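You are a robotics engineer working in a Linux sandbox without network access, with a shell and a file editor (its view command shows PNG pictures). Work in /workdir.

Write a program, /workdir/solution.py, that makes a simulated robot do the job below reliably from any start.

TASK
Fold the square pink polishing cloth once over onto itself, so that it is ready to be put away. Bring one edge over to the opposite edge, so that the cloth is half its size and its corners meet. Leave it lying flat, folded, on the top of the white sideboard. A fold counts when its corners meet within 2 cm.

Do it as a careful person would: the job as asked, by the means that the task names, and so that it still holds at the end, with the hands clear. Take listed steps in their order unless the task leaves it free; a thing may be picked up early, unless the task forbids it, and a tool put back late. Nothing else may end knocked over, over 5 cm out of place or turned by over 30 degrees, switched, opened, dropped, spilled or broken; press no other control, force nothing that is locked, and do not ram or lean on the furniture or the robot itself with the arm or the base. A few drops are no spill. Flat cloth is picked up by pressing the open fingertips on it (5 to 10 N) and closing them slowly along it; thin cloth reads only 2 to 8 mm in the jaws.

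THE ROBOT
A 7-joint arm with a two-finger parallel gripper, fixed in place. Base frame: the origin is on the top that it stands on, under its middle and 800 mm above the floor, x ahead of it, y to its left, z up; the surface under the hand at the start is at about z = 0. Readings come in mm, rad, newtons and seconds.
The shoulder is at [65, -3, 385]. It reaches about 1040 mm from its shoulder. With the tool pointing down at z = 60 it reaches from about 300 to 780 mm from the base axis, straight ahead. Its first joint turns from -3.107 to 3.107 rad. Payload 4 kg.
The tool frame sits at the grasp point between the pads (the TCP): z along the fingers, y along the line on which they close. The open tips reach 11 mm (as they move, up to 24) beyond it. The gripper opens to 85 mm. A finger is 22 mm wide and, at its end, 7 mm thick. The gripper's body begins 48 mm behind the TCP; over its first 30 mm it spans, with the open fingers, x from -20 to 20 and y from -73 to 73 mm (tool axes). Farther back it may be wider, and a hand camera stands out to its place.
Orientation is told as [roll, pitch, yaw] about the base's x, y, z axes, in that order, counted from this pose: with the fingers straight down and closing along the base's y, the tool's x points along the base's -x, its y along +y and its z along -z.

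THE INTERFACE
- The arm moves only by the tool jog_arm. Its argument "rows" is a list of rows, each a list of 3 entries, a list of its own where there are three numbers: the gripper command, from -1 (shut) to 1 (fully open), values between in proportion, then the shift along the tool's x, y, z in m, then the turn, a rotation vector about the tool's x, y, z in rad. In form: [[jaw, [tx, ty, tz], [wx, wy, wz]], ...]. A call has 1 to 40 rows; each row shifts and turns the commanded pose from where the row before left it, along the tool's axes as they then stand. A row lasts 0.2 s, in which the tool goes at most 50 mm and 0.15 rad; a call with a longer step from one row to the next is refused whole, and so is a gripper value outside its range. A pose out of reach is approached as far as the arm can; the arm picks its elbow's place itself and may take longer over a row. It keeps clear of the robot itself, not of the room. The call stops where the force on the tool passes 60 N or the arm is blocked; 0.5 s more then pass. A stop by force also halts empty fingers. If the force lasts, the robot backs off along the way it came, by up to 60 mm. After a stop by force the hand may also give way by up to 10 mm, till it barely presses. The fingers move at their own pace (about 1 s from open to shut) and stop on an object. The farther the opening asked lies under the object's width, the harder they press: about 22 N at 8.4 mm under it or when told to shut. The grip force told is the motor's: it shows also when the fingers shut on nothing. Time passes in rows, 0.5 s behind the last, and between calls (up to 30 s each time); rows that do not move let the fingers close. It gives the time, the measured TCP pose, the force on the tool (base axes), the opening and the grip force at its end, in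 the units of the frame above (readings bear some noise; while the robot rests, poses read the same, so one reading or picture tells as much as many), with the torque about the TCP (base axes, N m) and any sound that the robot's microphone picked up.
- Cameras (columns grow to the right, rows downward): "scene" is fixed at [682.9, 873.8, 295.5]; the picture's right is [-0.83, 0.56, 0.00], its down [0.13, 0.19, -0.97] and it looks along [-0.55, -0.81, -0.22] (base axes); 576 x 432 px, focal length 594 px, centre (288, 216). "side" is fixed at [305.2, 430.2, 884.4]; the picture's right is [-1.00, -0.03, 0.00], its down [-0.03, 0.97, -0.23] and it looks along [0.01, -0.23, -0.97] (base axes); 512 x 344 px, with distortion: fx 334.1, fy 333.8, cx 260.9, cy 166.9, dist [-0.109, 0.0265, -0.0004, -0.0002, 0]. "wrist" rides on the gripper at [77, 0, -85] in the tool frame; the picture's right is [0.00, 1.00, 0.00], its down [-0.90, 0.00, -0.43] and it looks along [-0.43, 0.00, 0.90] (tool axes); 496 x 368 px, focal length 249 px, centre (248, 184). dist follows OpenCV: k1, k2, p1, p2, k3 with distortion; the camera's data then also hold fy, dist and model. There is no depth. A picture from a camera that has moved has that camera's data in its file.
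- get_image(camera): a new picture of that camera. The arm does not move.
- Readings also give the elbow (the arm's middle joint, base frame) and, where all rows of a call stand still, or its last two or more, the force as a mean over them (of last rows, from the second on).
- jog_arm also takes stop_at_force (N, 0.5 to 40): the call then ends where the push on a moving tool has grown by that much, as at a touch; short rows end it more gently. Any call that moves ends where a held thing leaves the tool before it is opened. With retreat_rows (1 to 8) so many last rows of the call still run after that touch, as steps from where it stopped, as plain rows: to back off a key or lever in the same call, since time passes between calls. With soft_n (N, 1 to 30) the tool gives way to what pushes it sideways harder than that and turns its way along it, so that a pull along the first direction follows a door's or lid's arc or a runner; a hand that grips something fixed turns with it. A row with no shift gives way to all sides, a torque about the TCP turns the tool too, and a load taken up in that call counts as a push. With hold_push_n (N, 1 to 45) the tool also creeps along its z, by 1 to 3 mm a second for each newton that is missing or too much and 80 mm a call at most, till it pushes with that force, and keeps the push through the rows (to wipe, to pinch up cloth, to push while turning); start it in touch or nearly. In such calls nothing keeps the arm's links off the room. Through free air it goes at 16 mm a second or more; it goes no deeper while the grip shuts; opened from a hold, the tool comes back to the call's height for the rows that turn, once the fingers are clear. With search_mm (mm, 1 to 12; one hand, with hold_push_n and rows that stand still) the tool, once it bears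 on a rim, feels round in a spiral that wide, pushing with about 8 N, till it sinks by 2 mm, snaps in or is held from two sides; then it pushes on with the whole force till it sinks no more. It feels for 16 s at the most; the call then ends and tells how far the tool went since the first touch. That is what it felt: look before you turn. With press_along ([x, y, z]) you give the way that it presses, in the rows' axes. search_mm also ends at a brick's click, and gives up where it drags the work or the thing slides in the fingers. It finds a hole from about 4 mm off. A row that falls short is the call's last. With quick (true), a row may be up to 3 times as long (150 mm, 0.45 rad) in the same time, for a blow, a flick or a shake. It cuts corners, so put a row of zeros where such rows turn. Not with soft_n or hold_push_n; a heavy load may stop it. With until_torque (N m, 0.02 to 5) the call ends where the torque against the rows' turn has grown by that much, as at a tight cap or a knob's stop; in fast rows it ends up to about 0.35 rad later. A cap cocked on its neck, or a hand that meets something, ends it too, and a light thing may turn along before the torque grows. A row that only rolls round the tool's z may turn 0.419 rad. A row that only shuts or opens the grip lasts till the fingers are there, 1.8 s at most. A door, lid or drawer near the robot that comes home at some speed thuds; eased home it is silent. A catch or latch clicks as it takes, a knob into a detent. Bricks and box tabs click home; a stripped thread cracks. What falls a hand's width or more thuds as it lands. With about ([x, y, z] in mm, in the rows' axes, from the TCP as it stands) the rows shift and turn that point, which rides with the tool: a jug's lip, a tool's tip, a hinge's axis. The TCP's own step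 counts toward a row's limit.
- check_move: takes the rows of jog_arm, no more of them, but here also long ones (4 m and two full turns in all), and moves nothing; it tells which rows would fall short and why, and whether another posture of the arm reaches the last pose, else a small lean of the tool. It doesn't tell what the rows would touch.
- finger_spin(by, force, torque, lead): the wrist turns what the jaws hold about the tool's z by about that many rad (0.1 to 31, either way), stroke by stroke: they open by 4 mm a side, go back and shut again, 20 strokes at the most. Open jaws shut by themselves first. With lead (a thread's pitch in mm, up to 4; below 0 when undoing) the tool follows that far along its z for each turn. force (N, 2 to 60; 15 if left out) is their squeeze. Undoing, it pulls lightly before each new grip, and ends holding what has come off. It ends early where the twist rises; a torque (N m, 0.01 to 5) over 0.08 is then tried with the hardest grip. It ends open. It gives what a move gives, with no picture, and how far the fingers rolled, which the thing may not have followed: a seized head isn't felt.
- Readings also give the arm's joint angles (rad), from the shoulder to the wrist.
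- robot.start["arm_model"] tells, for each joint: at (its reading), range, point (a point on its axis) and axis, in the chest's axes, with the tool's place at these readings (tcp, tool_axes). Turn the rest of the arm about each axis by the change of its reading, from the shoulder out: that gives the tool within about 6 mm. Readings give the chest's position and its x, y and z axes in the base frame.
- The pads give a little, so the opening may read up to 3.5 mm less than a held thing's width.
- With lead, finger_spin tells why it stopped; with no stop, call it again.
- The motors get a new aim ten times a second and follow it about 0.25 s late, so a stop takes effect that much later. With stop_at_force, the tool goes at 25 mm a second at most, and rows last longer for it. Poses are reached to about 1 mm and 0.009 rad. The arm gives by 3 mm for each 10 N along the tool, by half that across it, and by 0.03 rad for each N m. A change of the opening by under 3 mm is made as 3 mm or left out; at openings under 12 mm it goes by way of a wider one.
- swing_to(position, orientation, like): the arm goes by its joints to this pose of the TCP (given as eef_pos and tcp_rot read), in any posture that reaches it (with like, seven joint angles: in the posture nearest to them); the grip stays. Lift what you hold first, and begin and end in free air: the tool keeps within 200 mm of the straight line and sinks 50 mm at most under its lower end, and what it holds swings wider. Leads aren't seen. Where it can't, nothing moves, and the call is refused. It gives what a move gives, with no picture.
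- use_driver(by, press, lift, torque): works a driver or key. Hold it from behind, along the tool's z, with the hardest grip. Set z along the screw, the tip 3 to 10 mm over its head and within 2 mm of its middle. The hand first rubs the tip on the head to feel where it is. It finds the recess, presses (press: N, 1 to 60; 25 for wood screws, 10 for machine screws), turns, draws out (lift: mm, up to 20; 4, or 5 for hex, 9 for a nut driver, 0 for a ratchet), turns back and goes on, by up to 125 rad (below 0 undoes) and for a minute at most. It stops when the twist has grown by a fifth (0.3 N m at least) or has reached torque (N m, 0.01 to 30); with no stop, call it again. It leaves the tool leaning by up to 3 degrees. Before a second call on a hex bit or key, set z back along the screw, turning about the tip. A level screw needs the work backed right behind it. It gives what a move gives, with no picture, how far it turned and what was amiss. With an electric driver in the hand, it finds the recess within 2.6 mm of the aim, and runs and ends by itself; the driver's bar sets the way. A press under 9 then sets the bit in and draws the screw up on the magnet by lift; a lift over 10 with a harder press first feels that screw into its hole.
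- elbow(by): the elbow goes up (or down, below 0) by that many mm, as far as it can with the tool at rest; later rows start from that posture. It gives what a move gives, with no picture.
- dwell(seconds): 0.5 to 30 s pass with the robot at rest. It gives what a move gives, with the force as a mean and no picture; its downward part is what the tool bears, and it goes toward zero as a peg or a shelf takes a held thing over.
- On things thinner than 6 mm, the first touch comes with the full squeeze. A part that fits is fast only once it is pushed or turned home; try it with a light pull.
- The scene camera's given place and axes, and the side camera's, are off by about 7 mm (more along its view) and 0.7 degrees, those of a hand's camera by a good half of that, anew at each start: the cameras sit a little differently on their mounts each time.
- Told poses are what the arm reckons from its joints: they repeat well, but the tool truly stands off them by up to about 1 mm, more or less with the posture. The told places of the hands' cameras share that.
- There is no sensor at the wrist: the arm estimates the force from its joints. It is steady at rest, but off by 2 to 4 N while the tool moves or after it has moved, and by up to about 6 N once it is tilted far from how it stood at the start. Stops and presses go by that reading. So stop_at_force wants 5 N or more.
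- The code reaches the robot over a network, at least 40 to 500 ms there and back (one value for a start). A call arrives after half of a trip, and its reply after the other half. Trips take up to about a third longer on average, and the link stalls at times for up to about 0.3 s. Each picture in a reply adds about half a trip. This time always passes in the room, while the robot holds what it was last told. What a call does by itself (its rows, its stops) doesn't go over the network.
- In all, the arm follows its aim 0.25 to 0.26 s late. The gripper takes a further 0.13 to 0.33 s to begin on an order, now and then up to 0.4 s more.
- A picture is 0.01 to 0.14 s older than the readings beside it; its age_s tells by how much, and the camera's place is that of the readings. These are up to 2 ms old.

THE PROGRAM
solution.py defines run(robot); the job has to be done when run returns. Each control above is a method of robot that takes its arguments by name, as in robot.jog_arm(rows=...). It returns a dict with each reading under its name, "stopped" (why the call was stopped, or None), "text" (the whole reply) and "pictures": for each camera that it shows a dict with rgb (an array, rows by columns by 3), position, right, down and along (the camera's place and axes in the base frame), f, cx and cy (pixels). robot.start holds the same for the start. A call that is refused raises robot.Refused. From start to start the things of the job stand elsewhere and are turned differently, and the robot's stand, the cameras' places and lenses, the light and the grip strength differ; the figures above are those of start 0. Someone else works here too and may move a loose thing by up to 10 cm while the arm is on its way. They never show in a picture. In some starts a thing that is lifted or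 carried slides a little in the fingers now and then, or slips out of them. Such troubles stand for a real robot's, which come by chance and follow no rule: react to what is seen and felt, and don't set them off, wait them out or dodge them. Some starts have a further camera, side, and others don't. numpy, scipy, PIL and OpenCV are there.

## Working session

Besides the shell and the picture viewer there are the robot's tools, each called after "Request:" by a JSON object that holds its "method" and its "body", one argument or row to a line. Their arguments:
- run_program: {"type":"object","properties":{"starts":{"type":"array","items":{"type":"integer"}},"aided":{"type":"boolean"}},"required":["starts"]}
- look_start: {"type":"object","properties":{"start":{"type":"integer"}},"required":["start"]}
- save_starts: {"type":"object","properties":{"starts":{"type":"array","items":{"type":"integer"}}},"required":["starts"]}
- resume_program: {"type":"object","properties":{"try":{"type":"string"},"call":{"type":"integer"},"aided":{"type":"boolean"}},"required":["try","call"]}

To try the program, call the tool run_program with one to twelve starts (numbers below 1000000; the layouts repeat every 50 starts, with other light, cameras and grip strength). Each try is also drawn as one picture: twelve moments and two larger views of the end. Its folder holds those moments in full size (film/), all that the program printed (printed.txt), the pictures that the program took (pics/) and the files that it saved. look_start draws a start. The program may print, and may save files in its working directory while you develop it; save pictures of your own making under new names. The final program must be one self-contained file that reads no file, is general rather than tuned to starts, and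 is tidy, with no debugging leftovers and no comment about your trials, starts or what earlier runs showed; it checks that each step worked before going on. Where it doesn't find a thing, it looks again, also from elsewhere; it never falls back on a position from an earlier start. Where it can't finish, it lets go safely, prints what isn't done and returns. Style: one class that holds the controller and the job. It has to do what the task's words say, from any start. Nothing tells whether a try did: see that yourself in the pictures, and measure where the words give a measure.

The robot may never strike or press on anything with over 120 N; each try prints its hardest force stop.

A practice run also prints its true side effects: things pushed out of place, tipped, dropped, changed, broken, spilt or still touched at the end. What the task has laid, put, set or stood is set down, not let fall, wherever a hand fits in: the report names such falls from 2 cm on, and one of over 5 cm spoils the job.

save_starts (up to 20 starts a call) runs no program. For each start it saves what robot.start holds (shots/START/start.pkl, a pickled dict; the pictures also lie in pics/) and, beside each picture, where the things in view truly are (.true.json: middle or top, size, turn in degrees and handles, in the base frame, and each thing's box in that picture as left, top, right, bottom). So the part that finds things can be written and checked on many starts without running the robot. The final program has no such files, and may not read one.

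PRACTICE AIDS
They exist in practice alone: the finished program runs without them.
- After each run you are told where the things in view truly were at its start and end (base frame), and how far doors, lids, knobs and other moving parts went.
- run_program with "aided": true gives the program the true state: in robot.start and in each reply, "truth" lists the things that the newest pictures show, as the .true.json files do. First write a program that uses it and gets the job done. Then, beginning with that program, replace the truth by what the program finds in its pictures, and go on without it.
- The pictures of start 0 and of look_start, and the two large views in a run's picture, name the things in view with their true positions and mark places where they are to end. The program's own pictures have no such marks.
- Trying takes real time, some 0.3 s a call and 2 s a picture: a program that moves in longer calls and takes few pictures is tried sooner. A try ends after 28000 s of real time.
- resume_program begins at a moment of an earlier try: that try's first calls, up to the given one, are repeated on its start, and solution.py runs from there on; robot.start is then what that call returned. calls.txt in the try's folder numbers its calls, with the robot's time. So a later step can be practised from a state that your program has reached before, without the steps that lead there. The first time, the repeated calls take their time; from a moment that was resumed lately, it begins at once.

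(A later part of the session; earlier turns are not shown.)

View /workdir/pics/m.png

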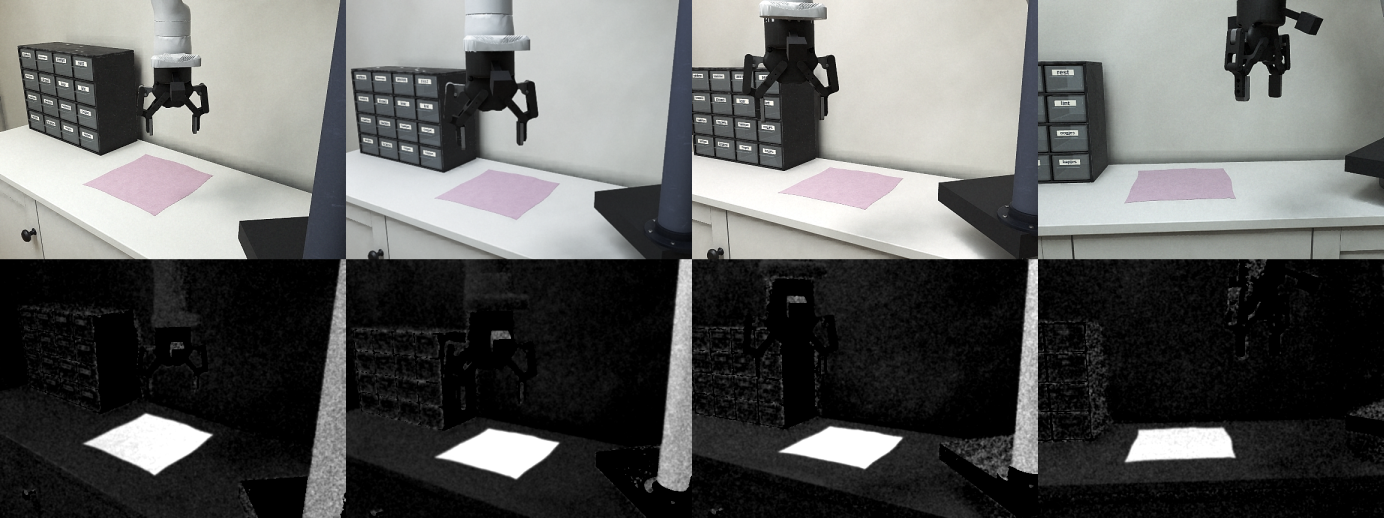

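```bash
cd /workdir && cat core.py && cat dev/t1.py && ls dev runs | head -150
```

```text
"""Fold a square cloth once over onto itself with one hand."""
import cv2
import numpy as np
from scipy.optimize import least_squares
from scipy.spatial.transform import Rotation

TOOL_DOWN = np.diag([-1.0, 1.0, -1.0])   # the tool's axes at zero roll, pitch and yaw
TIP = 24.5           # mm from the TCP to the tips of nearly shut fingers
CLOTH_Z = 1.0        # mm, height of the cloth's outline when it lies flat
LOOK_Z = 290.0       # mm, TCP height at which the hand camera sees the whole cloth
BITE = 21.5          # mm of the edge that the inner finger gathers
PINCH_OPENING = 30.0
PINCH_ASIDE = -8.0   # mm to the left of the edge's middle
HELD_WIDTH = 0.6     # mm; shut jaws that read less are empty


class Trouble(Exception):
    """A step did not work."""


def unit(v):
    return np.asarray(v, float) / np.linalg.norm(v)


def left_of(v):
    return np.array([-v[1], v[0]])


def heading(v):
    return float(np.arctan2(v[1], v[0]))


def angle_between(a, b):
    return float(np.arctan2(left_of(a) @ b, a @ b))


def turned(v, angle):
    return v * np.cos(angle) + left_of(v) * np.sin(angle)


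class ClothFolder:
    """The controller and the job. Lengths are in mm, in the base frame."""

    def __init__(self, robot):
        self.robot = robot
        self.reading = robot.start
        self.opening = float(robot.start["width"])
        self.mount = np.zeros(6)     # the hand camera's error: shift, then turn

    # ---------------------------------------------------------------- motion

    @property
    def position(self):
        return np.array(self.reading["eef_pos"], float)

    @property
    def axes(self):
        return Rotation.from_euler("xyz", self.reading["tcp_rot"]).as_matrix() @ TOOL_DOWN

    @property
    def holding(self):
        return self.opening == 0 and self.reading["width"] > HELD_WIDTH

    @staticmethod
    def pose(xy, height, forward, lean=0.0):
        """Tool pose with the fingertips at xy and height, closing along forward.

        The hand leans forward by lean degrees, so that its tips trail.
        """
        ahead, down = np.append(forward, 0.0), np.array([0.0, 0.0, -1.0])
        cos, sin = np.cos(np.radians(lean)), np.sin(np.radians(lean))
        y, z = ahead * cos + down * sin, down * cos - ahead * sin
        return np.append(xy, height) - TIP * z, np.column_stack([np.cross(y, z), y, z])

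    def command(self, control, **arguments):
        self.reading = getattr(self.robot, control)(**arguments)
        stopped = self.reading["stopped"]
        if stopped and "blocked" in stopped:
            raise Trouble("the arm was blocked")
        return stopped

    def jog(self, steps, **options):
        rows = [[float(np.clip(opening / 42.5 - 1, -1, 1)), [float(x) / 1000 for x in shift],
                 [float(x) for x in turn]] for opening, shift, turn in steps]
        for first in range(0, len(rows), 40):
            stopped = self.command("jog_arm", rows=rows[first:first + 40], **options)
            if stopped:
                return stopped
        return None

    def move(self, *poses, step=30.0, turn_step=0.13, opening=None, **options):
        """Go through the poses in straight lines; returns why it stopped early, if it did."""
        if opening is not None:
            self.opening = opening
        position, axes, steps = self.position, self.axes, []
        for goal, goal_axes in poses:
            turn = Rotation.from_matrix(axes.T @ goal_axes).as_rotvec()
            count = int(np.ceil(max(np.linalg.norm(goal - position) / step,
                                    np.linalg.norm(turn) / turn_step, 1.0)))
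            for _ in range(count):
                steps.append((self.opening, axes.T @ (goal - position) / count, turn / count))
                axes = axes @ Rotation.from_rotvec(turn / count).as_matrix()
            position = goal
        return self.jog(steps, **options)

    def work_jaws(self, openings, **options):
        self.opening = openings[-1]
        return self.jog([(opening, np.zeros(3), np.zeros(3)) for opening in openings], **options)

    def rise(self, height, **options):
        goal = self.position
        goal[2] = max(goal[2], height + TIP)
        self.move((goal, self.axes), step=15.0, **options)

    def swing(self, xy, z, forward):
        """Go by the joints to a pose pointing down, with the elbow upright over the arm's line."""
        azimuth = heading(xy)
        wrist = (heading(forward) - azimuth + 1.5 * np.pi) % (2 * np.pi) - np.pi
        yaw = (heading(forward) + 0.5 * np.pi) % (2 * np.pi) - np.pi
        self.command("swing_to", position=[float(xy[0]), float(xy[1]), float(z)], orientation=[0.0, 0.0, yaw],
                     like=[azimuth, 0.6, 0.0, 1.75, 0.0, 0.8, wrist])

    def touch_down(self, xy, forward, opening, clear=12.0, force=5.0):
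        """Set the fingertips down on xy, feeling for the last millimetres."""
        self.move(self.pose(xy, 45.0, forward), opening=opening)
        self.move(self.pose(xy, clear, forward), step=15.0)
        if not self.move(self.pose(xy, -20.0, forward), step=4.0, stop_at_force=force):
            raise Trouble("the fingers felt no surface")

    # ---------------------------------------------------------------- vision

    def picture(self, camera="wrist"):
        return self.robot.get_image(camera=camera)["pictures"][camera]

    @staticmethod
    def camera_frame(picture, mount):
        axes = np.column_stack([picture["right"], picture["down"], picture["along"]])
        place = np.asarray(picture["position"], float) + axes @ mount[:3]
        return place, axes @ Rotation.from_rotvec(mount[3:]).as_matrix()

    def on_top(self, picture, pixels, z=CLOTH_Z, mount=None):
        """Where the rays through these pixels meet the level plane at z."""
        place, axes = self.camera_frame(picture, self.mount if mount is None else mount)
        lens = np.array([[picture["f"], 0, picture["cx"]], [0, picture.get("fy", picture["f"]), picture["cy"]],
                         [0, 0, 1.0]])
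        flat = cv2.undistortPoints(np.asarray(pixels, float).reshape(-1, 1, 2) + 0.5, lens,
                                   np.array(picture.get("dist", np.zeros(5)), float)).reshape(-1, 2)
        rays = np.column_stack([flat, np.ones(len(flat))]) @ axes.T
        return place[:2] + rays[:, :2] * (z - place[2]) / np.minimum(rays[:, 2:], -1e-3)

    def in_picture(self, picture, xy, z=CLOTH_Z):
        """The hand camera's pixels for points at height z."""
        place, axes = self.camera_frame(picture, self.mount)
        xy = np.asarray(xy, float)
        seen = (np.concatenate([xy, np.full(xy.shape[:-1] + (1,), z)], axis=-1) - place) @ axes
        return (picture["f"] * seen[..., :2] / np.maximum(seen[..., 2:], 1.0)
                + [picture["cx"] - 0.5, picture["cy"] - 0.5])

    @staticmethod
    def segment(picture):
        """Pinkness (above 0 on the cloth, whatever the colour cast) and brightness (1 on white)."""
        rgb = cv2.GaussianBlur(np.asarray(picture["rgb"], np.float32), (0, 0), 1.0)
        total = rgb.sum(axis=2)
        bright = total / max(np.percentile(total, 95), 1.0)
        pink = (total - 3 * rgb[..., 1]) / (total + 60)
        white = np.percentile(pink[bright > 0.75], 15)
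        lit = pink[bright > 0.3]
        peak = np.percentile(lit, 99.7)
        if peak - white < 0.06:
            return np.full_like(pink, -1.0), bright
        cloth = np.median(lit[lit > (white + peak) / 2])
        return np.where(bright > 0.18, (pink - white) / (cloth - white) - 0.5, -0.5).astype(np.float32), bright

    def outline(self, picture):
        """Pixels round the largest pink patch, and which of them are the cloth's own edge."""
        pink, bright = self.segment(picture)
        fine = cv2.resize(pink, None, fx=3, fy=3, interpolation=cv2.INTER_LINEAR) > 0
        contours, _ = cv2.findContours(fine.astype(np.uint8), cv2.RETR_EXTERNAL, cv2.CHAIN_APPROX_NONE)
        contour = max(contours, key=cv2.contourArea, default=None)
        if contour is None or cv2.contourArea(contour) < 9 * 300:
            return None, None
        pixels = (contour[::3, 0] - 1) / 3.0
        hidden = np.pad(((bright < 0.35) & (pink < 0))[1:-1, 1:-1], 1, constant_values=True).astype(np.uint8)
        hidden = cv2.dilate(hidden, np.ones((13, 13), np.uint8))
        columns, rows = np.round(pixels).astype(int).T
        return pixels, hidden[rows, columns] == 0

    def sighting(self, pictures):
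        """The cloth's rough middle, from the picture that shows most of it."""
        best, most = None, 40.0 ** 2
        for picture in pictures:
            pixels, _ = self.outline(picture)
            if pixels is not None:
                middle, sides, _ = cv2.minAreaRect(self.on_top(picture, pixels, mount=np.zeros(6)).astype(np.float32))
                if max(sides) < 450 and 250 < np.hypot(*middle) < 900 and sides[0] * sides[1] > most:
                    best, most = np.array(middle), sides[0] * sides[1]
        return best

    @staticmethod
    def corners_of(points, forward):
        """Near right, far right, far left and near left corner, as seen along forward."""
        angle = np.radians(cv2.minAreaRect(points.astype(np.float32))[2])
        sides = [turned(np.array([1.0, 0.0]), angle + k * np.pi / 2) for k in range(4)]
        ahead = max(sides, key=lambda side: side @ forward)
        left = left_of(ahead)
        return np.array([points[np.argmax(points @ (a * ahead + b * left))]
                         for a, b in ((-1, -1), (1, -1), (1, 1), (-1, 1))])

    def calibrate(self, pictures):
        """Find the hand camera's error from the outline that several of its pictures must share.

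        The first picture shows the whole cloth. Returns what is left of their disagreement.
        """
        outlines = [self.outline(picture) for picture in pictures]
        if any(pixels is None or clear.sum() < 40 for pixels, clear in outlines):
            return np.inf

        def mismatch(mount):
            whole = self.on_top(pictures[0], outlines[0][0], mount=mount)
            middle = whole.mean(axis=0)
            known = (whole - middle) @ [1, 1j]
            seen = np.concatenate([self.on_top(picture, pixels[clear][::4], mount=mount) - middle
                                   for picture, (pixels, clear) in zip(pictures[1:], outlines[1:])]) @ [1, 1j]
            return abs(seen) - np.interp(np.angle(seen), np.angle(known), abs(known), period=2 * np.pi)

        spread = np.array([4.0, 4.0, 4.0, 0.007, 0.007, 0.007])
        fit = least_squares(lambda x: np.concatenate([mismatch(x * spread) / 1.5, x]), np.zeros(6), loss="soft_l1")
        left_over = np.percentile(abs(mismatch(fit.x * spread)), 80)
        if left_over < 2.5:
            self.mount = fit.x * spread
        return left_over

    def clearance_map(self, pictures, middle):
        """Grid points round the middle, and how far the bare top reaches round each."""
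        cell = 5.0
        span = np.arange(-450, 451, cell)
        grid = np.stack(np.meshgrid(span + middle[0], span + middle[1]), axis=-1)
        free = np.zeros(grid.shape[:2], np.uint8)
        for picture in pictures:
            pink, bright = self.segment(picture)
            steep = np.hypot(cv2.Sobel(bright, cv2.CV_32F, 1, 0), cv2.Sobel(bright, cv2.CV_32F, 0, 1)) / 8
            cloth = cv2.dilate((pink > 0).astype(np.uint8), np.ones((13, 13), np.uint8)) > 0
            smooth = (((steep < 0.02) & (bright > 0.45)) | (cloth & (bright > 0.3))).astype(np.uint8)
            labels = cv2.connectedComponents(smooth, connectivity=4)[1]
            counts = np.bincount(labels[(pink > 0) & (labels > 0)], minlength=2)
            pixels = self.in_picture(picture, grid).astype(np.float32)
            free |= cv2.remap((labels == max(np.argmax(counts), 1)).astype(np.uint8), pixels, None, cv2.INTER_NEAREST)
        free = cv2.morphologyEx(free, cv2.MORPH_CLOSE, np.ones((3, 3), np.uint8))
        return grid, cell * cv2.distanceTransform(np.pad(free, 1), cv2.DIST_L2, 5)[1:-1, 1:-1]
import sys,pickle,json,glob,numpy as np,cv2,time
sys.path.insert(0,'/workdir'); from core import *
class R: pass
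ims=[]
for k in range(20):
    r=R(); r.start=pickle.load(open(f'/workdir/shots/{k}/start.pkl','rb')); f=ClothFolder(r); tr=None
    for j in glob.glob(f'/workdir/shots/{k}/pics/*.true.json'):
        t=json.load(open(j)); t=t['things'] if isinstance(t,dict) else t
        for x in t:
            if x['name']=='polishing cloth': tr=np.array(x['centre'][:2])
    o=[]
    for c,p in r.start['pictures'].items():
        s=f.sighting([p]); o.append((c,None if s is None else int(np.linalg.norm(s-tr))))
    t=time.time(); s=f.sighting(r.start['pictures'].values()); print(k,o,'all',int(np.linalg.norm(s-tr)),round(time.time()-t,2))
print({c:[k for k in p] for c,p in r.start['pictures'].items()})
dev:
an.py
an2.py
e1.py
e10.py
e11.py
e12.py
e13.py
e14.py
e15.py
e16.py
e17.py
e18.py
e19.py
e2.py
e20.py
e3.py
e4.py
e5.py
e6.py
e7.py
e8.py
e9.py
lib.py
mont.py
mont2.py
ms.py
mw.py
st.py
t1.py
t2.py

runs:
002_start15
003_start15
004_start15
005_start15
006_start11
006_start15
006_start19
007_start15
008_start11
008_start15
008_start19
009_start11
009_start15
009_start19
009_start9
010_start11
010_start15
010_start19
010_start9
011_start15
012_start0
012_start1
012_start10
012_start11
012_start2
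012_start3
012_start4
012_start5
012_start6
012_start7
012_start8
012_start9
013_start7
014_start9
015_start0
015_start10
015_start12
015_start15
015_start3
015_start6
016_start106
016_start156
016_start206
016_start256
016_start306
016_start356
016_start406
016_start456
016_start506
016_start556
016_start56
016_start606
017_start106
017_start156
017_start206
017_start256
017_start56
017_start6
018_start106
018_start156
018_start56
018_start6
019_start1
019_start101
019_start151
019_start51
020_start1006
020_start1056
020_start1106
020_start1156
020_start1206
020_start656
020_start706
020_start756
020_start806
020_start856
020_start906
020_start956
021_start0
021_start12
021_start6
021_start9
022_start0
022_start1
022_start2
022_start3
022_start4
022_start5
022_start6
022_start8
023_start0
023_start1
023_start2
023_start3
023_start4
023_start5
023_start6
023_start8
024_start0
024_start1
024_start2
024_start3
024_start4
024_start5
024_start6
024_start8
```

```bash
cd /workdir && cat dev/lib.py && cat dev/st.py dev/ms.py dev/mw.py
```

```text
import numpy as np, cv2, json, time
from scipy.spatial.transform import Rotation as Rot
R0=np.diag([-1.,1,-1])
def rmat(rpy): return Rot.from_euler('xyz',rpy).as_matrix()@R0
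def down(yd, lean=0.0):
    """tool y along yd (horizontal), tips leaning toward +yd by lean"""
    y=np.array([yd[0],yd[1],0.]); y/=np.linalg.norm(y); z=np.array([0,0,-1.])
    z2=z*np.cos(lean)+y*np.sin(lean); y2=y*np.cos(lean)-z*np.sin(lean)
    return np.column_stack([np.cross(y2,z2),y2,z2])
def J(mm): return float(np.clip(mm/85*2-1,-1,1))
KEYS={0: [197.7, 374.1, 255.8], 1: [343.1, 300.6, 186.1], 2: [260.0, 480.7, 232.7], 3: [82.9, 419.8, 229.0], 4: [200.7, 514.5, 235.9], 5: [151.6, 521.9, 198.6], 6: [176.7, 513.9, 259.8], 7: [362.6, 72.1, 123.4], 8: [220.5, 521.2, 182.7], 9: [173.9, 451.6, 242.0], 10: [27.6, 443.9, 193.5], 11: [426.8, 163.5, 202.8], 12: [89.5, 466.7, 203.3], 13: [361.7, 72.5, 123.6], 14: [35.5, 462.4, 246.2], 15: [432.2, 259.8, 251.8], 16: [134.7, 525.9, 221.5], 17: [147.3, 469.5, 234.2], 18: [374.0, 42.2, 250.2], 19: [373.0, 47.4, 183.0]}
def which(robot):
    return min(KEYS,key=lambda k:np.linalg.norm(np.array(KEYS[k])-robot.start['eef_pos']))
_log=open('log.txt','w')
def print(*a):
    _log.write(' '.join(str(x) for x in a)+'\n'); _log.flush()
class A:
    def __init__(s,robot):
        s.r=robot; s.last=robot.start; s.jaw=1.0; s.truth=None; s.upd(robot.start,'start')
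    def upd(s,o,tag=''):
        t=o.get('truth')
        if t:
            t=t['things'] if isinstance(t,dict) else t
            for x in t:
                if x['name']=='polishing cloth': s.truth=x
        if 'eef_pos' not in o: return o
        s.last=o; s.p=np.array(o['eef_pos'],float); s.R=rmat(o['tcp_rot'])
        print(tag,'t',o['clock'],'p',o['eef_pos'],'rot',o['tcp_rot'],'F',o['force'],'w',o['width'],'g',o['grasp_force'],'stop',o['stopped'],list(o.get('pictures') or []))
        return o
    def path(s,way,tag='',step=40,rstep=0.13,**kw):
        rows=[];p,R=s.p.copy(),s.R.copy()
        for w in way:
            q,Q=np.array(w[0],float),(R if w[1] is None else w[1]); jaw=w[2] if len(w)>2 and w[2] is not None else s.jaw
            rv=Rot.from_matrix(R.T@Q).as_rotvec()
            n=max(1,int(np.ceil(max(np.linalg.norm(q-p)/step,np.linalg.norm(rv)/rstep)-1e-6)))
            d=(q-p)/n
            for i in range(n):
                rows.append([s.jaw+(jaw-s.jaw)*(i+1)/n,list(R.T@d/1000),list(rv/n)])
                R=R@Rot.from_rotvec(rv/n).as_matrix()
            p=q; s.jaw=jaw
        for i in range(0,len(rows),40):
            o=s.upd(s.r.jog_arm(rows=[[float(a),[float(x) for x in b],[float(x) for x in c]] for a,b,c in rows[i:i+40]],**kw),tag)
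            if o['stopped']: break
        return o
    def go(s,p,R=None,jaw=None,**kw): return s.path([(p,R,jaw)],**kw)
    def still(s,jaws,tag='',**kw):
        s.jaw=jaws[-1]
        return s.upd(s.r.jog_arm(rows=[[float(j),[0,0,0],[0,0,0]] for j in jaws],**kw),tag)
    def pic(s,*cams):
        for c in cams: o=s.upd(s.r.get_image(camera=c),'pic')
        if s.truth: print('   truth',np.array(s.truth['own_corners']).astype(int).tolist(),s.truth['top_z'],s.truth['lies_open'],[k for k in s.truth if k not in ('name','box','own_corners','top_z','lies_open','corners','centre')])
        return o
def P(xy,z): return np.array([xy[0],xy[1],z],float)
def unit(v): v=np.array(v,float); return v/np.linalg.norm(v)
def rot2(v,a): return np.array([v[0]*np.cos(a)-v[1]*np.sin(a),v[0]*np.sin(a)+v[1]*np.cos(a)])
class B(A):
    def frame(s):
        C=np.array(s.truth['own_corners'])[:,:2]; s.c=C.mean(0)
        o=np.argsort(C@[1,1]); near=sorted(o[:2],key=lambda i:C[i]@[-1,1]); far=sorted(o[2:],key=lambda i:C[i]@[-1,1])
        s.idx=dict(nw=near[0],nf=near[1],fw=far[0],ff=far[1])
        s.u=unit(C[far].mean(0)-C[near].mean(0)); s.v=np.array([-s.u[1],s.u[0]])
    def cor(s,n): return np.array(s.truth['own_corners'][s.idx[n]][:2],float)
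    def loc(s,p): return np.array([(p[:2]-s.c)@s.u,(p[:2]-s.c)@s.v])
    def W(s,a,b): return s.c+a*s.u+b*s.v
    def D(s,a,b): return unit(a*s.u+b*s.v)
    def pic(s,*cams):
        for c in cams: o=s.upd(s.r.get_image(camera=c),'pic')
        if hasattr(s,'idx'):
            print('   ',{n:[*s.loc(s.cor(n)).round().astype(int).tolist(),int(s.truth['own_corners'][i][2])] for n,i in s.idx.items()},'top',s.truth['top_z'],'open',s.truth['lies_open'],'gap %.0f %.0f'%(np.linalg.norm(s.cor('nw')-s.cor('fw')),np.linalg.norm(s.cor('nf')-s.cor('ff'))))
        return o
    def look(s,jaw=1.0):
        s.path([(P(s.p,max(s.p[2],90)),None),(P(s.W(0,10),200),down(s.u),jaw)],tag='look'); s.pic('wrist','scene')
    def pinch(s,g,d,W,f=6,n=8,lean=0):
        R=down(d,lean)
        s.path([(P(g,70),R,J(W)),(P(g,36),R)],tag='above'); s.still([J(W)]*2)
        s.go(P(g,0),R,tag='touch',step=4,stop_at_force=5)
        s.still([J(W)]*3+list(np.linspace(J(W),-1,n))+[-1]*3,tag='close',hold_push_n=f)
        s.z0=s.p[2]
TIP=24.5
def T(xy,z,d,lean=0,jaw=None):
    R=down(d,np.radians(lean)); return (P(xy,z)-R[:,2]*TIP,R,jaw)
class C(B):
    """frame: u = wall -> front"""
    def frame2(s):
        s.frame(); i=s.idx; s.idx=dict(nw=i['fw'],nf=i['nw'],fw=i['ff'],ff=i['nf'])
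        s.u,s.v=s.v,-s.u; s.home=s.c+s.u*70; s.c=s.home
    def now(s):
        K={n:s.cor(n) for n in s.idx}; c=sum(K.values())/4
        return c,unit(K['fw']+K['ff']-K['nw']-K['nf'])
    def drag(s):
        c,u=s.now()
        if np.linalg.norm(c-s.home)<28 and u@s.u>0.99: return
        s.path([(P(s.p,70),None),(P(c,70),down(u),J(70)),(P(c,27),None)]); s.still([J(70)]*2); s.go(P(c,0),step=4,stop_at_force=5)
        s.go(P(s.home,s.p[2]),down(s.u),step=10,tag='drag',hold_push_n=5); s.go(P(s.home,80)); s.pic('wrist')
    def grab(s,bite,extra=8,**kw):
        c,u=s.now(); W=bite+extra
        m0=(s.cor('nf')+s.cor('nw'))/2-7.0*u; g=m0+u*(bite-W/2)
        s.pinch(g,u,W,**kw); return g,u
    def gaps(s): return [round(np.linalg.norm(s.cor('nw')-s.cor('fw'))),round(np.linalg.norm(s.cor('nf')-s.cor('ff')))]
    def zs(s): return [int(s.truth['own_corners'][s.idx[n]][2]) for n in ('nw','nf')]
PATHS=dict(
 a=[(8,12,-20),(30,14,-40),(55,14,-40),(80,14,-40)],
 b=[(6,12,-25),(20,14,-50),(55,14,-50),(80,14,-50)],
 c=[(6,16,-25),(20,22,-55),(55,22,-55),(80,18,-55)],
 d=[(0,10,-25),(0,11,-50),(55,11,-50),(80,11,-50)],
 e=[(15,14,-15),(35,16,-35),(50,16,-52),(80,16,-52)],
)
BULGE={frozenset((1,2)):7.5,frozenset((2,3)):7.5,frozenset((3,0)):1.3,frozenset((0,1)):-5}
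class H(C):
    """flip study; edge = own corner pair that is turned toward the robot"""
    def upd(s,o,tag=''):
        o=A.upd(s,o,tag)
        if 'elbow' in o:
            e=o['elbow']; print('      elbow v %.0f z %.0f'%((e[1]-e[0])*.707,e[2]),o['joint angles'])
            if o['stopped'] and 'blocked' in o['stopped']: raise SystemExit('blocked')
        return o
    def setup(s,edge):
        s.frame(); s.u=unit([1,1]); s.v=unit([-1,1]); s.home=s.u*500+s.v*(s.c@s.v+55); s.c=s.home
        q1=np.arctan2(s.home[1],s.home[0]); yaw=-np.pi/4
        s.upd(s.r.swing_to(position=[*map(float,s.home),200.],orientation=[0,0,yaw],like=[q1,0.6,0,1.75,0,0.8,np.pi+yaw-q1]),'swing')
        nf,nw=edge; s.idx=dict(nf=nf,nw=nw,fw=(nw+1)%4,ff=(nw+2)%4); s.bulge=BULGE[frozenset(edge)]
        s.drag()
    def drag(s,force=False):
        for _ in range(5):
            c,u=s.now(); err=np.arctan2(u[0]*s.u[1]-u[1]*s.u[0],u@s.u)
            if np.linalg.norm(c-s.home)<32 and abs(err)<0.12 and not force: return
            force=False; err=np.clip(err,-1.6,1.6); d0=rot2(s.u,-max(err,0)); d1=rot2(d0,err)
            s.path([(P(s.p,70),None),(P(c,70),down(d0),J(70)),(P(c,27),None)]); s.still([J(70)]*2); s.go(P(c,0),step=4,stop_at_force=5)
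            e=s.home+s.u*20
            s.path([(P(e,s.p[2]),down(d1))],step=10,rstep=0.08,tag='drag',hold_push_n=5); s.go(P(e,80)); s.pic('wrist')
    def grab(s,bite,extra=8,**kw):
        c,u=s.now(); W=bite+extra
        m0=(s.cor('nf')+s.cor('nw'))/2-s.bulge*u; g=m0+u*(bite-W/2)
        s.pinch(g,u,W,**kw); return g,u
    def trial(s,name,pa,bite=22,extra=8,n=4,f=6,step=8,rstep=0.13,quick=False):
        s.drag(); g,u=s.grab(bite,extra,n=n,f=f); w=s.last['width']
        s.path([T(g+u*x,h,u,l) for x,h,l in pa],step=step,rstep=rstep,tag='c',**({'quick':True} if quick else {})); s.pic('scene'); G=s.gaps(); Z=s.zs()
        s.path([T(g+u*x,h,u,l) for x,h,l in [(40,22,-20),(0,16,0),(-15,10,20),(-25,6,20)]],step=10,tag='b'); s.still([J(20)]*2); s.go(P(g,80),down(u)); s.pic('scene')
        ok=sum(x<240-pa[-1][0]-12 for x in G)
        print('RES',name,'bite',bite,'n',n,'w',w,'OK',ok,G,Z,'after',s.truth['top_z'],s.truth['lies_open'])
        return ok
PATHS=dict(
 a=[(8,12,-20),(30,14,-40),(80,14,-40)],
 b=[(6,12,-25),(20,14,-50),(80,14,-50)],
 c=[(6,16,-25),(20,22,-55),(55,22,-55),(80,18,-55)],
 e=[(15,14,-15),(35,16,-35),(50,16,-52),(80,16,-52)],
 f=[(-8,14,0),(0,24,-30),(15,26,-55),(50,22,-55),(80,18,-55)],
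 g=[(6,18,-25),(25,28,-60),(55,28,-60),(80,22,-60)],
 h=[(0,20,0),(15,30,-30),(35,30,-55),(55,18,-55),(80,16,-55)],
)
class K(H):
    def setup(s,edge=(1,2),hu=480,dv=45,hz=200.):
        s.frame(); s.u=unit([1,1]); s.v=unit([-1,1]); s.home=s.u*hu+s.v*(s.c@s.v+dv); s.c=s.home
        q1=np.arctan2(s.home[1],s.home[0]); yaw=-np.pi/4
        s.upd(s.r.swing_to(position=[*map(float,s.home),float(hz)],orientation=[0,0,yaw],like=[q1,0.6,0,1.75,0,0.8,np.pi+yaw-q1]),'swing')
        nf,nw=edge; s.idx=dict(nf=nf,nw=nw,fw=(nw+1)%4,ff=(nw+2)%4); s.bulge=BULGE[frozenset(edge)]
        s.pic('wrist'); s.drag()
    def drag(s,force=False):
        for _ in range(4):
            c,u=s.now(); err=np.arctan2(u[0]*s.u[1]-u[1]*s.u[0],u@s.u)
            if np.linalg.norm(c-s.home)<25 and abs(err)<0.15 and not force: return
            force=False; err=np.clip(err,-1.6,1.6); d0=rot2(s.u,-max(err,0)); d1=rot2(d0,err)
            s.path([(P(s.p,max(70,s.p[2])),None),(P(c,70),down(d0),J(70)),(P(c,27),None)]); s.go(P(c,0),step=4,stop_at_force=5)
            e=s.home
            s.path([(P(e,s.p[2]),down(d1))],step=10,rstep=0.08,tag='drag',hold_push_n=5); s.go(P(e,100)); s.pic('wrist')
    def grab(s,bite,extra=8,off=0,yaw=0,**kw):
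        c,u=s.now(); W=bite+extra; v=rot2(u,np.pi/2)
        m0=(s.cor('nf')+s.cor('nw'))/2-s.bulge*u; g=m0+u*(bite-W/2)+v*off
        s.pinch(g,rot2(u,np.radians(yaw)),W,**kw); return g,u
def study(robot,draw,N,edge=(1,2)):
    a=K(robot); k=which(robot); a.setup(edge=edge,hu=490); rng=np.random.default_rng(k+SEED); dirty=0
    def rel(n,g,u):
        d=a.cor(n)-g; return [round(float(d@u)),round(float(d@rot2(u,np.pi/2))),int(a.truth['own_corners'][a.idx[n]][2])]
    for t in range(N):
        q=draw(rng); q.update(k=k,t=t,edge=edge,pre=[a.truth['top_z'],a.truth['lies_open']])
        g,u=a.grab(q['bite'],q['extra'],off=q['off'],yaw=q['yaw'],n=q['n'],f=q['f']); q['w']=a.last['width']; q['gf']=a.last['grasp_force']; q['z0']=a.p[2]
        go=lambda pts,**kw:a.path([T(g+u*x,h,u,l) for x,h,l in pts],**kw)
        L=q['lean']; st=dict(step=q['step'],rstep=q.get('rstep',0.13))
        go([(q['s1'],q['h1'],-L/2),(q['s2'],q['h2'],-L),(38,q['h2'],-L)],**st); a.pic('wrist'); q['A']=[rel('nw',g,u),rel('nf',g,u)]
        go([(60,q['h2'],-L)],**st); a.pic('wrist'); q['B']=[rel('nw',g,u),rel('nf',g,u),rel('fw',g,u),rel('ff',g,u)]
        go([(35,20,-25),(5,16,0),(-15,10,8),(-25,5,8)],step=10); a.still([J(25)]*2); a.go(P(g,80),down(u)); a.pic('wrist'); q['rev']=[a.truth['top_z'],a.truth['lies_open']]
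        a.drag(force=True); q['post']=[a.truth['top_z'],a.truth['lies_open']]
        print('RES',json.dumps(q))
        dirty=dirty+1 if (a.truth['top_z']>9 or a.truth['lies_open']<0.98) else 0
        if dirty>=4: break
def once(robot,draw,after=None):
    import zlib
    rng=np.random.default_rng(zlib.crc32(robot.start['pictures']['scene']['rgb'].tobytes())+SEED); q=draw(rng)
    a=K(robot); a.setup(edge=tuple(q.get('edge',(1,2))),hu=q.get('hu',480),hz=110)
    def rel(n,g,u):
        d=a.cor(n)-g; return [round(float(d@u)),round(float(d@rot2(u,np.pi/2))),int(a.truth['own_corners'][a.idx[n]][2])]
    g,u=a.grab(q['bite'],q.get('extra',8),off=q['off'],yaw=q['yaw'],n=q.get('n',8),f=q.get('f',6)); q['w']=a.last['width']; q['gf']=a.last['grasp_force']; a.pic('wrist')
    go=lambda pts,**kw:a.path([T(g+u*x,h,u,l) for x,h,l in pts],step=q.get('step',8),**kw)
    pa=PP[q.get('path','a')]
    go(pa[0]); a.pic('wrist'); q['A']=[rel('nw',g,u),rel('nf',g,u)]
    go(pa[1]); a.pic('wrist'); q['B']=[rel('nw',g,u),rel('nf',g,u)]
    far=((a.cor('fw')+a.cor('ff'))/2-g)@u+q.get('end',0)
    go([(85,16,-35),(125,16,-20),(175,14,0)]); a.pic('wrist'); go([(far,6,0)])
    a.still([J(30)]*3); a.go(P(a.p,100),jaw=-1); a.pic('wrist')
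    q['far']=round(far); q['d']=[(np.array(rel(n,g,u))-rel(m,g,u))[:2].tolist() for n,m in (('nw','fw'),('nf','ff'))]; q['top']=a.truth['top_z']
    if after: after(a,q,g,u,far)
    a.go(P(a.home,100)); print('RES',json.dumps(q))
PP=dict(a=([(8,12,-20),(30,14,-40)],[(55,14,-40)]))
def TT(g,u,s,l,h,lean,yaw=0,tilt=0):
    u3=np.array([*u,0]); R=Rot.from_rotvec([0,0,np.radians(yaw)]).as_matrix()@Rot.from_rotvec(u3*np.radians(tilt)).as_matrix()@down(u,-np.radians(lean))
    return (P(g+u*s+rot2(u,np.pi/2)*l,h)-R[:,2]*TIP,R)
def wide(robot,draw,N,edge=(1,2)):
    import zlib
    rng=np.random.default_rng(zlib.crc32(robot.start['pictures']['scene']['rgb'].tobytes())+SEED)
    a=K(robot); k=which(robot); a.setup(edge=edge,hu=480,hz=110); dirty=0
    def rel(n,g,u):
        d=a.cor(n)-g; return [round(float(d@u)),round(float(d@rot2(u,np.pi/2))),int(a.truth['own_corners'][a.idx[n]][2])]
    for t in range(N):
        q=draw(rng); q.update(k=k,t=t,pre=[a.truth['top_z'],a.truth['lies_open']])
        g,u=a.grab(q['bite'],q.get('extra',8),off=q['off'],n=q.get('n',6),f=q.get('f',7)); q['w']=a.last['width']
        go=lambda pts,**kw:a.path([TT(g,u,*p) for p in pts],**kw)
        go(q['way'],step=8); a.pic('wrist'); q['A']=[rel('nw',g,u),rel('nf',g,u)]
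        go([(25,0,20,25),(5,0,16,0),(-15,0,10,-8),(-25,0,5,-8)],step=10); a.still([J(25)]*2); a.go(P(g,60),down(u)); a.pic('wrist')
        a.drag(force=True)
        print('RES',json.dumps(q))
        dirty=dirty+1 if (a.truth['top_z']>14 or a.truth['lies_open']<0.97) else 0
        if dirty>=3: break
_down=down
class Wf(K):
    """fold from the back toward the front, camera on the far side"""
    def setup(s,edge=(2,3),dv=25,hz=110.,hu=None):
        global down
        down=lambda yd,lean=0.0:_down(yd,lean)@np.diag([-1.,-1,1])
        s.frame(); U=unit([1,1]); s.u=unit([-1,1]); s.v=-U; s.home=s.c+s.u*dv
        if hu: s.home=s.home+U*(hu-s.home@U)
        s.c=s.home
        q1=np.arctan2(s.home[1],s.home[0]); yaw=-3*np.pi/4
        s.upd(s.r.swing_to(position=[*map(float,s.home),float(hz)],orientation=[0,0,yaw],like=[q1,0.6,0,1.75,0,0.8,np.pi+yaw-q1]),'swing')
        nf,nw=edge; s.idx=dict(nf=nf,nw=nw,fw=(nw+1)%4,ff=(nw+2)%4); s.bulge=BULGE[frozenset(edge)]
        s.pic('wrist'); s.drag()
def wide2(robot,draw,N,edge=(2,3)):
    import zlib
    rng=np.random.default_rng(zlib.crc32(robot.start['pictures']['scene']['rgb'].tobytes())+SEED)
    a=Wf(robot); k=which(robot); a.setup(edge=edge,dv=50); dirty=0
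    def rel(n,g,u):
        d=a.cor(n)-g; return [round(float(d@u)),-round(float(d@rot2(u,np.pi/2))),int(a.truth['own_corners'][a.idx[n]][2])]
    for t in range(N):
        q=draw(rng); q.update(k=k,t=t,pre=[a.truth['top_z'],a.truth['lies_open']])
        g,u=a.grab(q['bite'],q.get('extra',8),off=-q['off'],n=q.get('n',6),f=q.get('f',7)); q['w']=a.last['width']
        go=lambda pts,**kw:a.path([TT(g,u,*(np.array(list(p)+[0,0])[:6]*[1,-1,1,1,-1,-1])) for p in pts],**kw)
        go(q['way'],step=8); a.pic('wrist'); q['A']=[rel('nf',g,u),rel('nw',g,u)]
        go([(25,0,20,25),(5,0,16,0),(-15,0,10,-8),(-25,0,5,-8)],step=10); a.still([J(25)]*2); a.go(P(g,60),down(u)); a.pic('wrist')
        a.drag(force=True)
        print('RES',json.dumps(q))
        dirty=dirty+1 if (a.truth['top_z']>14 or a.truth['lies_open']<0.97) else 0
        if dirty>=3: break
def small(robot,draw,N,edge=(1,2),hu=565,dv=80):
    import zlib
    rng=np.random.default_rng(zlib.crc32(robot.start['pictures']['scene']['rgb'].tobytes())+SEED)
    a=K(robot); a.setup(edge=edge,hu=hu,dv=dv,hz=110)
    def rel(n,g,u):
        d=a.cor(n)-g; return [round(float(d@u)),round(float(d@rot2(u,np.pi/2))),int(a.truth['own_corners'][a.idx[n]][2])]
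    bite=round(rng.uniform(20,23),1); off=round(rng.uniform(-4,4),1)
    g,u=a.grab(bite,8,off=off,n=8,f=6); w=a.last['width']; a.pic('wrist')
    for t in range(N):
        q=draw(rng,t); u=unit(rot2(a.cor('ff')-a.cor('fw'),-np.pi/2)); q.update(t=t,bite=bite,off=off,w=w,pre=[rel('nw',g,u),rel('nf',g,u),a.truth['top_z']])
        go=lambda pts,**kw:a.path([TT(g,u,*p) for p in pts],step=8,**kw)
        go(q['way']); a.pic('wrist'); q['A']=[rel('nw',g,u),rel('nf',g,u)]; q['far']=rel('ff',g,u)[0]
        go(q['way'][-2::-1]+[(0,0,1.5,0)]); a.pic('wrist')
        print('RES',json.dumps(q))
        if a.last['elbow'][1]-a.last['elbow'][0]<-130: a.upd(a.r.elbow(by=100),'elbow')
    a.still([J(25)]*2); a.go(P(g,60),down(u))
EDGES=[(1,2),(2,3),(3,0),(0,1)]
def four(robot,draw,N=4,first=None):
    import zlib
    rng=np.random.default_rng(zlib.crc32(robot.start['pictures']['scene']['rgb'].tobytes())+SEED)
    e0=int(rng.choice([0,0,1,3])) if first is None else first
    a=K(robot); a.setup(edge=EDGES[e0],hu=490,hz=110); dirn=int(rng.choice([-1,1]))
    def rel(n,g,u,m):
        d=a.cor(n)-g; return [round(float(d@u)),m*round(float(d@rot2(u,np.pi/2))),int(a.truth['own_corners'][a.idx[n]][2])]
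    for t in range(N):
        e=(e0+dirn*t)%4; nf,nw=EDGES[e]; a.idx=dict(nf=nf,nw=nw,fw=(nw+1)%4,ff=(nw+2)%4); a.bulge=BULGE[frozenset(EDGES[e])]
        a.drag(); m=1 if e%2==0 else -1; order=('nw','nf')[::m]
        q=draw(rng); q.update(e=e,t=t,pre=[a.truth['top_z'],a.truth['lies_open']])
        g,u=a.grab(q['bite'],q.get('extra',8),off=m*q['off'],n=q.get('n',8),f=q.get('f',6)); q['w']=a.last['width']; a.pic('wrist')
        go=lambda pts,**kw:a.path([T(g+u*x,h,u,l) for x,h,l in pts],step=q.get('step',8),**kw)
        pa=PP[q.get('path','a')]
        go(pa[0]); a.pic('wrist'); q['A']=[rel(n,g,u,m) for n in order]
        go(pa[1]); a.pic('wrist','scene'); q['B']=[rel(n,g,u,m) for n in order]; q['ok']=''.join('Y' if b[0]>45 else 'n' for b in q['B'])
        go([(35,20,-25),(5,16,0),(-15,10,8),(-25,5,8)]); a.still([J(25)]*2); a.go(P(g,60),down(u)); a.go(P(a.home,200)); a.pic('wrist')
        q['post']=[a.truth['top_z'],a.truth['lies_open']]
        print('RES',json.dumps(q))
        if a.truth['lies_open']<0.93: break
def seeded(robot):
    import zlib
    return np.random.default_rng(zlib.crc32(robot.start['pictures']['scene']['rgb'].tobytes())+SEED)
def relc(a,g,u,m=1):
    o=[]
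    for n in ('nw','nf')[::m]:
        d=a.cor(n)-g; o.append([round(float(d@u)),m*round(float(d@rot2(u,np.pi/2))),int(a.truth['own_corners'][a.idx[n]][2])])
    return o
def farframe(a):
    """middle of near edge and fold direction, from the far corners"""
    u=unit(rot2(a.cor('ff')-a.cor('fw'),-np.pi/2)); return (a.cor('ff')+a.cor('fw'))/2,u
class V(K):
    """fold from the front edge of the top toward the wall"""
    def setup(s,e,hu=510):
        s.frame(); U=unit([1,1]); s.n=unit([-1,1]); s.front=s.c@s.n+222; s.u=-s.n; s.v=U; s.hu=hu
        s.home=U*hu+s.n*(s.front-190); s.c=s.home; s.edge(e)
        q1=np.arctan2(s.home[1],s.home[0]); yaw=-3*np.pi/4
        s.upd(s.r.swing_to(position=[*map(float,s.home),150.],orientation=[0,0,yaw],like=[q1,0.6,0,1.75,0,0.8,np.pi+yaw-q1]),'swing'); s.pic('wrist')
    def edge(s,e):
        nf,nw=EDGES[e]; s.idx=dict(nf=nf,nw=nw,fw=(nw+1)%4,ff=(nw+2)%4); s.bulge=BULGE[frozenset(EDGES[e])]
    def out(s,over):
        c,u=s.now()
        if u@s.u<0.95: s.drag()
        for _ in range(3):
            c,u=s.now(); err=np.arctan2(u[0]*s.u[1]-u[1]*s.u[0],u@s.u); half=(c-(s.cor('nf')+s.cor('nw'))/2)@u+s.bulge
            goal=s.v*s.hu+s.n*(s.front+over-half)
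            if abs((c-goal)@s.n)<3 and abs(err)<0.04: break
            d0=rot2(s.u,-err)
            s.path([(P(s.p,max(70,s.p[2])),None),(P(c,70),down(d0),J(70)),(P(c,27),None)]); s.go(P(c,0),step=4,stop_at_force=5)
            s.path([(P(goal,s.p[2]),down(s.u))],step=10,rstep=0.08,tag='drag',hold_push_n=5); s.go(P(goal,120)); s.pic('wrist')
        m=(s.cor('nf')+s.cor('nw'))/2; s.over=m@s.n+s.bulge-s.front
        return m+s.n*(s.front-m@s.n)
OP=dict(a=([(6,10,15),(18,16,-15),(35,17,-40)],[(65,16,-40)]),
        b=([(4,6,10),(12,10,-20),(30,13,-42)],[(65,13,-42)]),
        c=([(8,16,15),(22,24,-15),(40,24,-45)],[(70,20,-45)]))
import sys,glob,json,numpy as np
def load(p): return [dict(json.loads(l[4:]),run=f.split('/')[-2]) for q in p.split(',') for f in sorted(glob.glob(f'/workdir/runs/{q}*/log.txt')) for l in open(f) if l.startswith('RES {')]
if __name__=='__main__':
    R=load(sys.argv[1]); keys=sys.argv[2].split(',') if len(sys.argv)>2 else ['bite']
    for q in sorted(R,key=lambda q:[q.get(k) for k in keys]):
        print(q.pop('run').split('start')[1],' '.join(f'{k}={v}'.replace(' ','') for k,v in q.items() if k not in ('end','far')))
import sys,glob,cv2,json,numpy as np,os
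# ms.py prefixes cam scale : crops round the cloth, one row per run
runs=sum([sorted(glob.glob(f'/workdir/runs/{p}*')) for p in sys.argv[1].split(',')],[]); cam=sys.argv[2]; W=int(sys.argv[3]); cols=int(sys.argv[4]) if len(sys.argv)>4 else 0
rows=[]
for r in runs:
    fs=sorted(glob.glob(r+f'/pics/*{cam}.png'))[1:]; row=[]
    if os.environ.get('IDX'): fs=[fs[int(i)] for i in os.environ['IDX'].split(',') if -len(fs)<=int(i)<len(fs)]
    for f in fs:
        c=json.load(open(f.replace('.png','.json'))); im=cv2.imread(f)
        h=cv2.cvtColor(im,cv2.COLOR_BGR2LAB)[...,1]; mk=(h>np.median(h)+9).astype(np.uint8); n,l,st,ce=cv2.connectedComponentsWithStats(mk)
        p=np.array(eval(os.environ.get('AT','[360,340,15.]')),float)-c['position']; z=p@c['along']; x=c['cx']+c['f']*p@c['right']/z; y=c['cy']+c['f']*p@c['down']/z
        w=int(c['f']*400/z); im=cv2.getRectSubPix(im,(w,int(w*(.6 if cam=='scene' else .9))),(float(x),float(y)))
        im=cv2.resize(im,(W,int(W*(.6 if cam=='scene' else .9))),interpolation=cv2.INTER_CUBIC); cv2.putText(im,os.path.basename(r)[9:]+'/'+os.path.basename(f)[:3],(3,12),0,0.42,(255,0,0),1); row.append(im)
    if cols:
        for i in range(0,len(row),cols): rows.append(row[i:i+cols])
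    else: rows.append(row)
n=max(map(len,rows)); z=[r for r in rows if r][0][0]*0
cv2.imwrite('/workdir/pics/m.png',np.vstack([np.hstack(r+[z]*(n-len(r))) for r in rows]))
import sys,glob,cv2,numpy as np,os
# mw.py prefixes cam x0,y0,x1,y1 scale cols
runs=sum([sorted(glob.glob(f'/workdir/runs/{p}*')) for p in sys.argv[1].split(',')],[]); cam=sys.argv[2]
box=[int(x) for x in sys.argv[3].split(',')] if len(sys.argv)>3 and sys.argv[3]!='-' else None; sc=float(sys.argv[4]) if len(sys.argv)>4 else 1; cols=int(sys.argv[5]) if len(sys.argv)>5 else 6
LO=int(os.environ.get('LO',1)); HI=int(os.environ.get('HI',9999)); ims=[]
for r in runs:
    fs=[f for f in sorted(glob.glob(r+f'/pics/*{cam}.png')) if LO<=int(os.path.basename(f).split('_')[0])<=HI]
    if os.environ.get('IDX'): fs=[fs[int(i)] for i in os.environ['IDX'].split(',') if -len(fs)<=int(i)<len(fs)]
    for f in fs:
        im=cv2.imread(f)
        if box: im=im[box[1]:box[3],box[0]:box[2]]
        im=cv2.resize(im,None,fx=sc,fy=sc,interpolation=cv2.INTER_AREA if sc<1 else cv2.INTER_CUBIC)
        cv2.putText(im,os.path.basename(r).replace('_start',':')+'/'+os.path.basename(f)[:3],(3,12),0,0.42,(255,0,0),1); ims.append(im)
while len(ims)%cols and len(ims)>cols: ims.append(ims[0]*0)
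cv2.imwrite('/workdir/pics/m.png',np.vstack([np.hstack(ims[i:i+cols]) for i in range(0,len(ims),cols)]))
```

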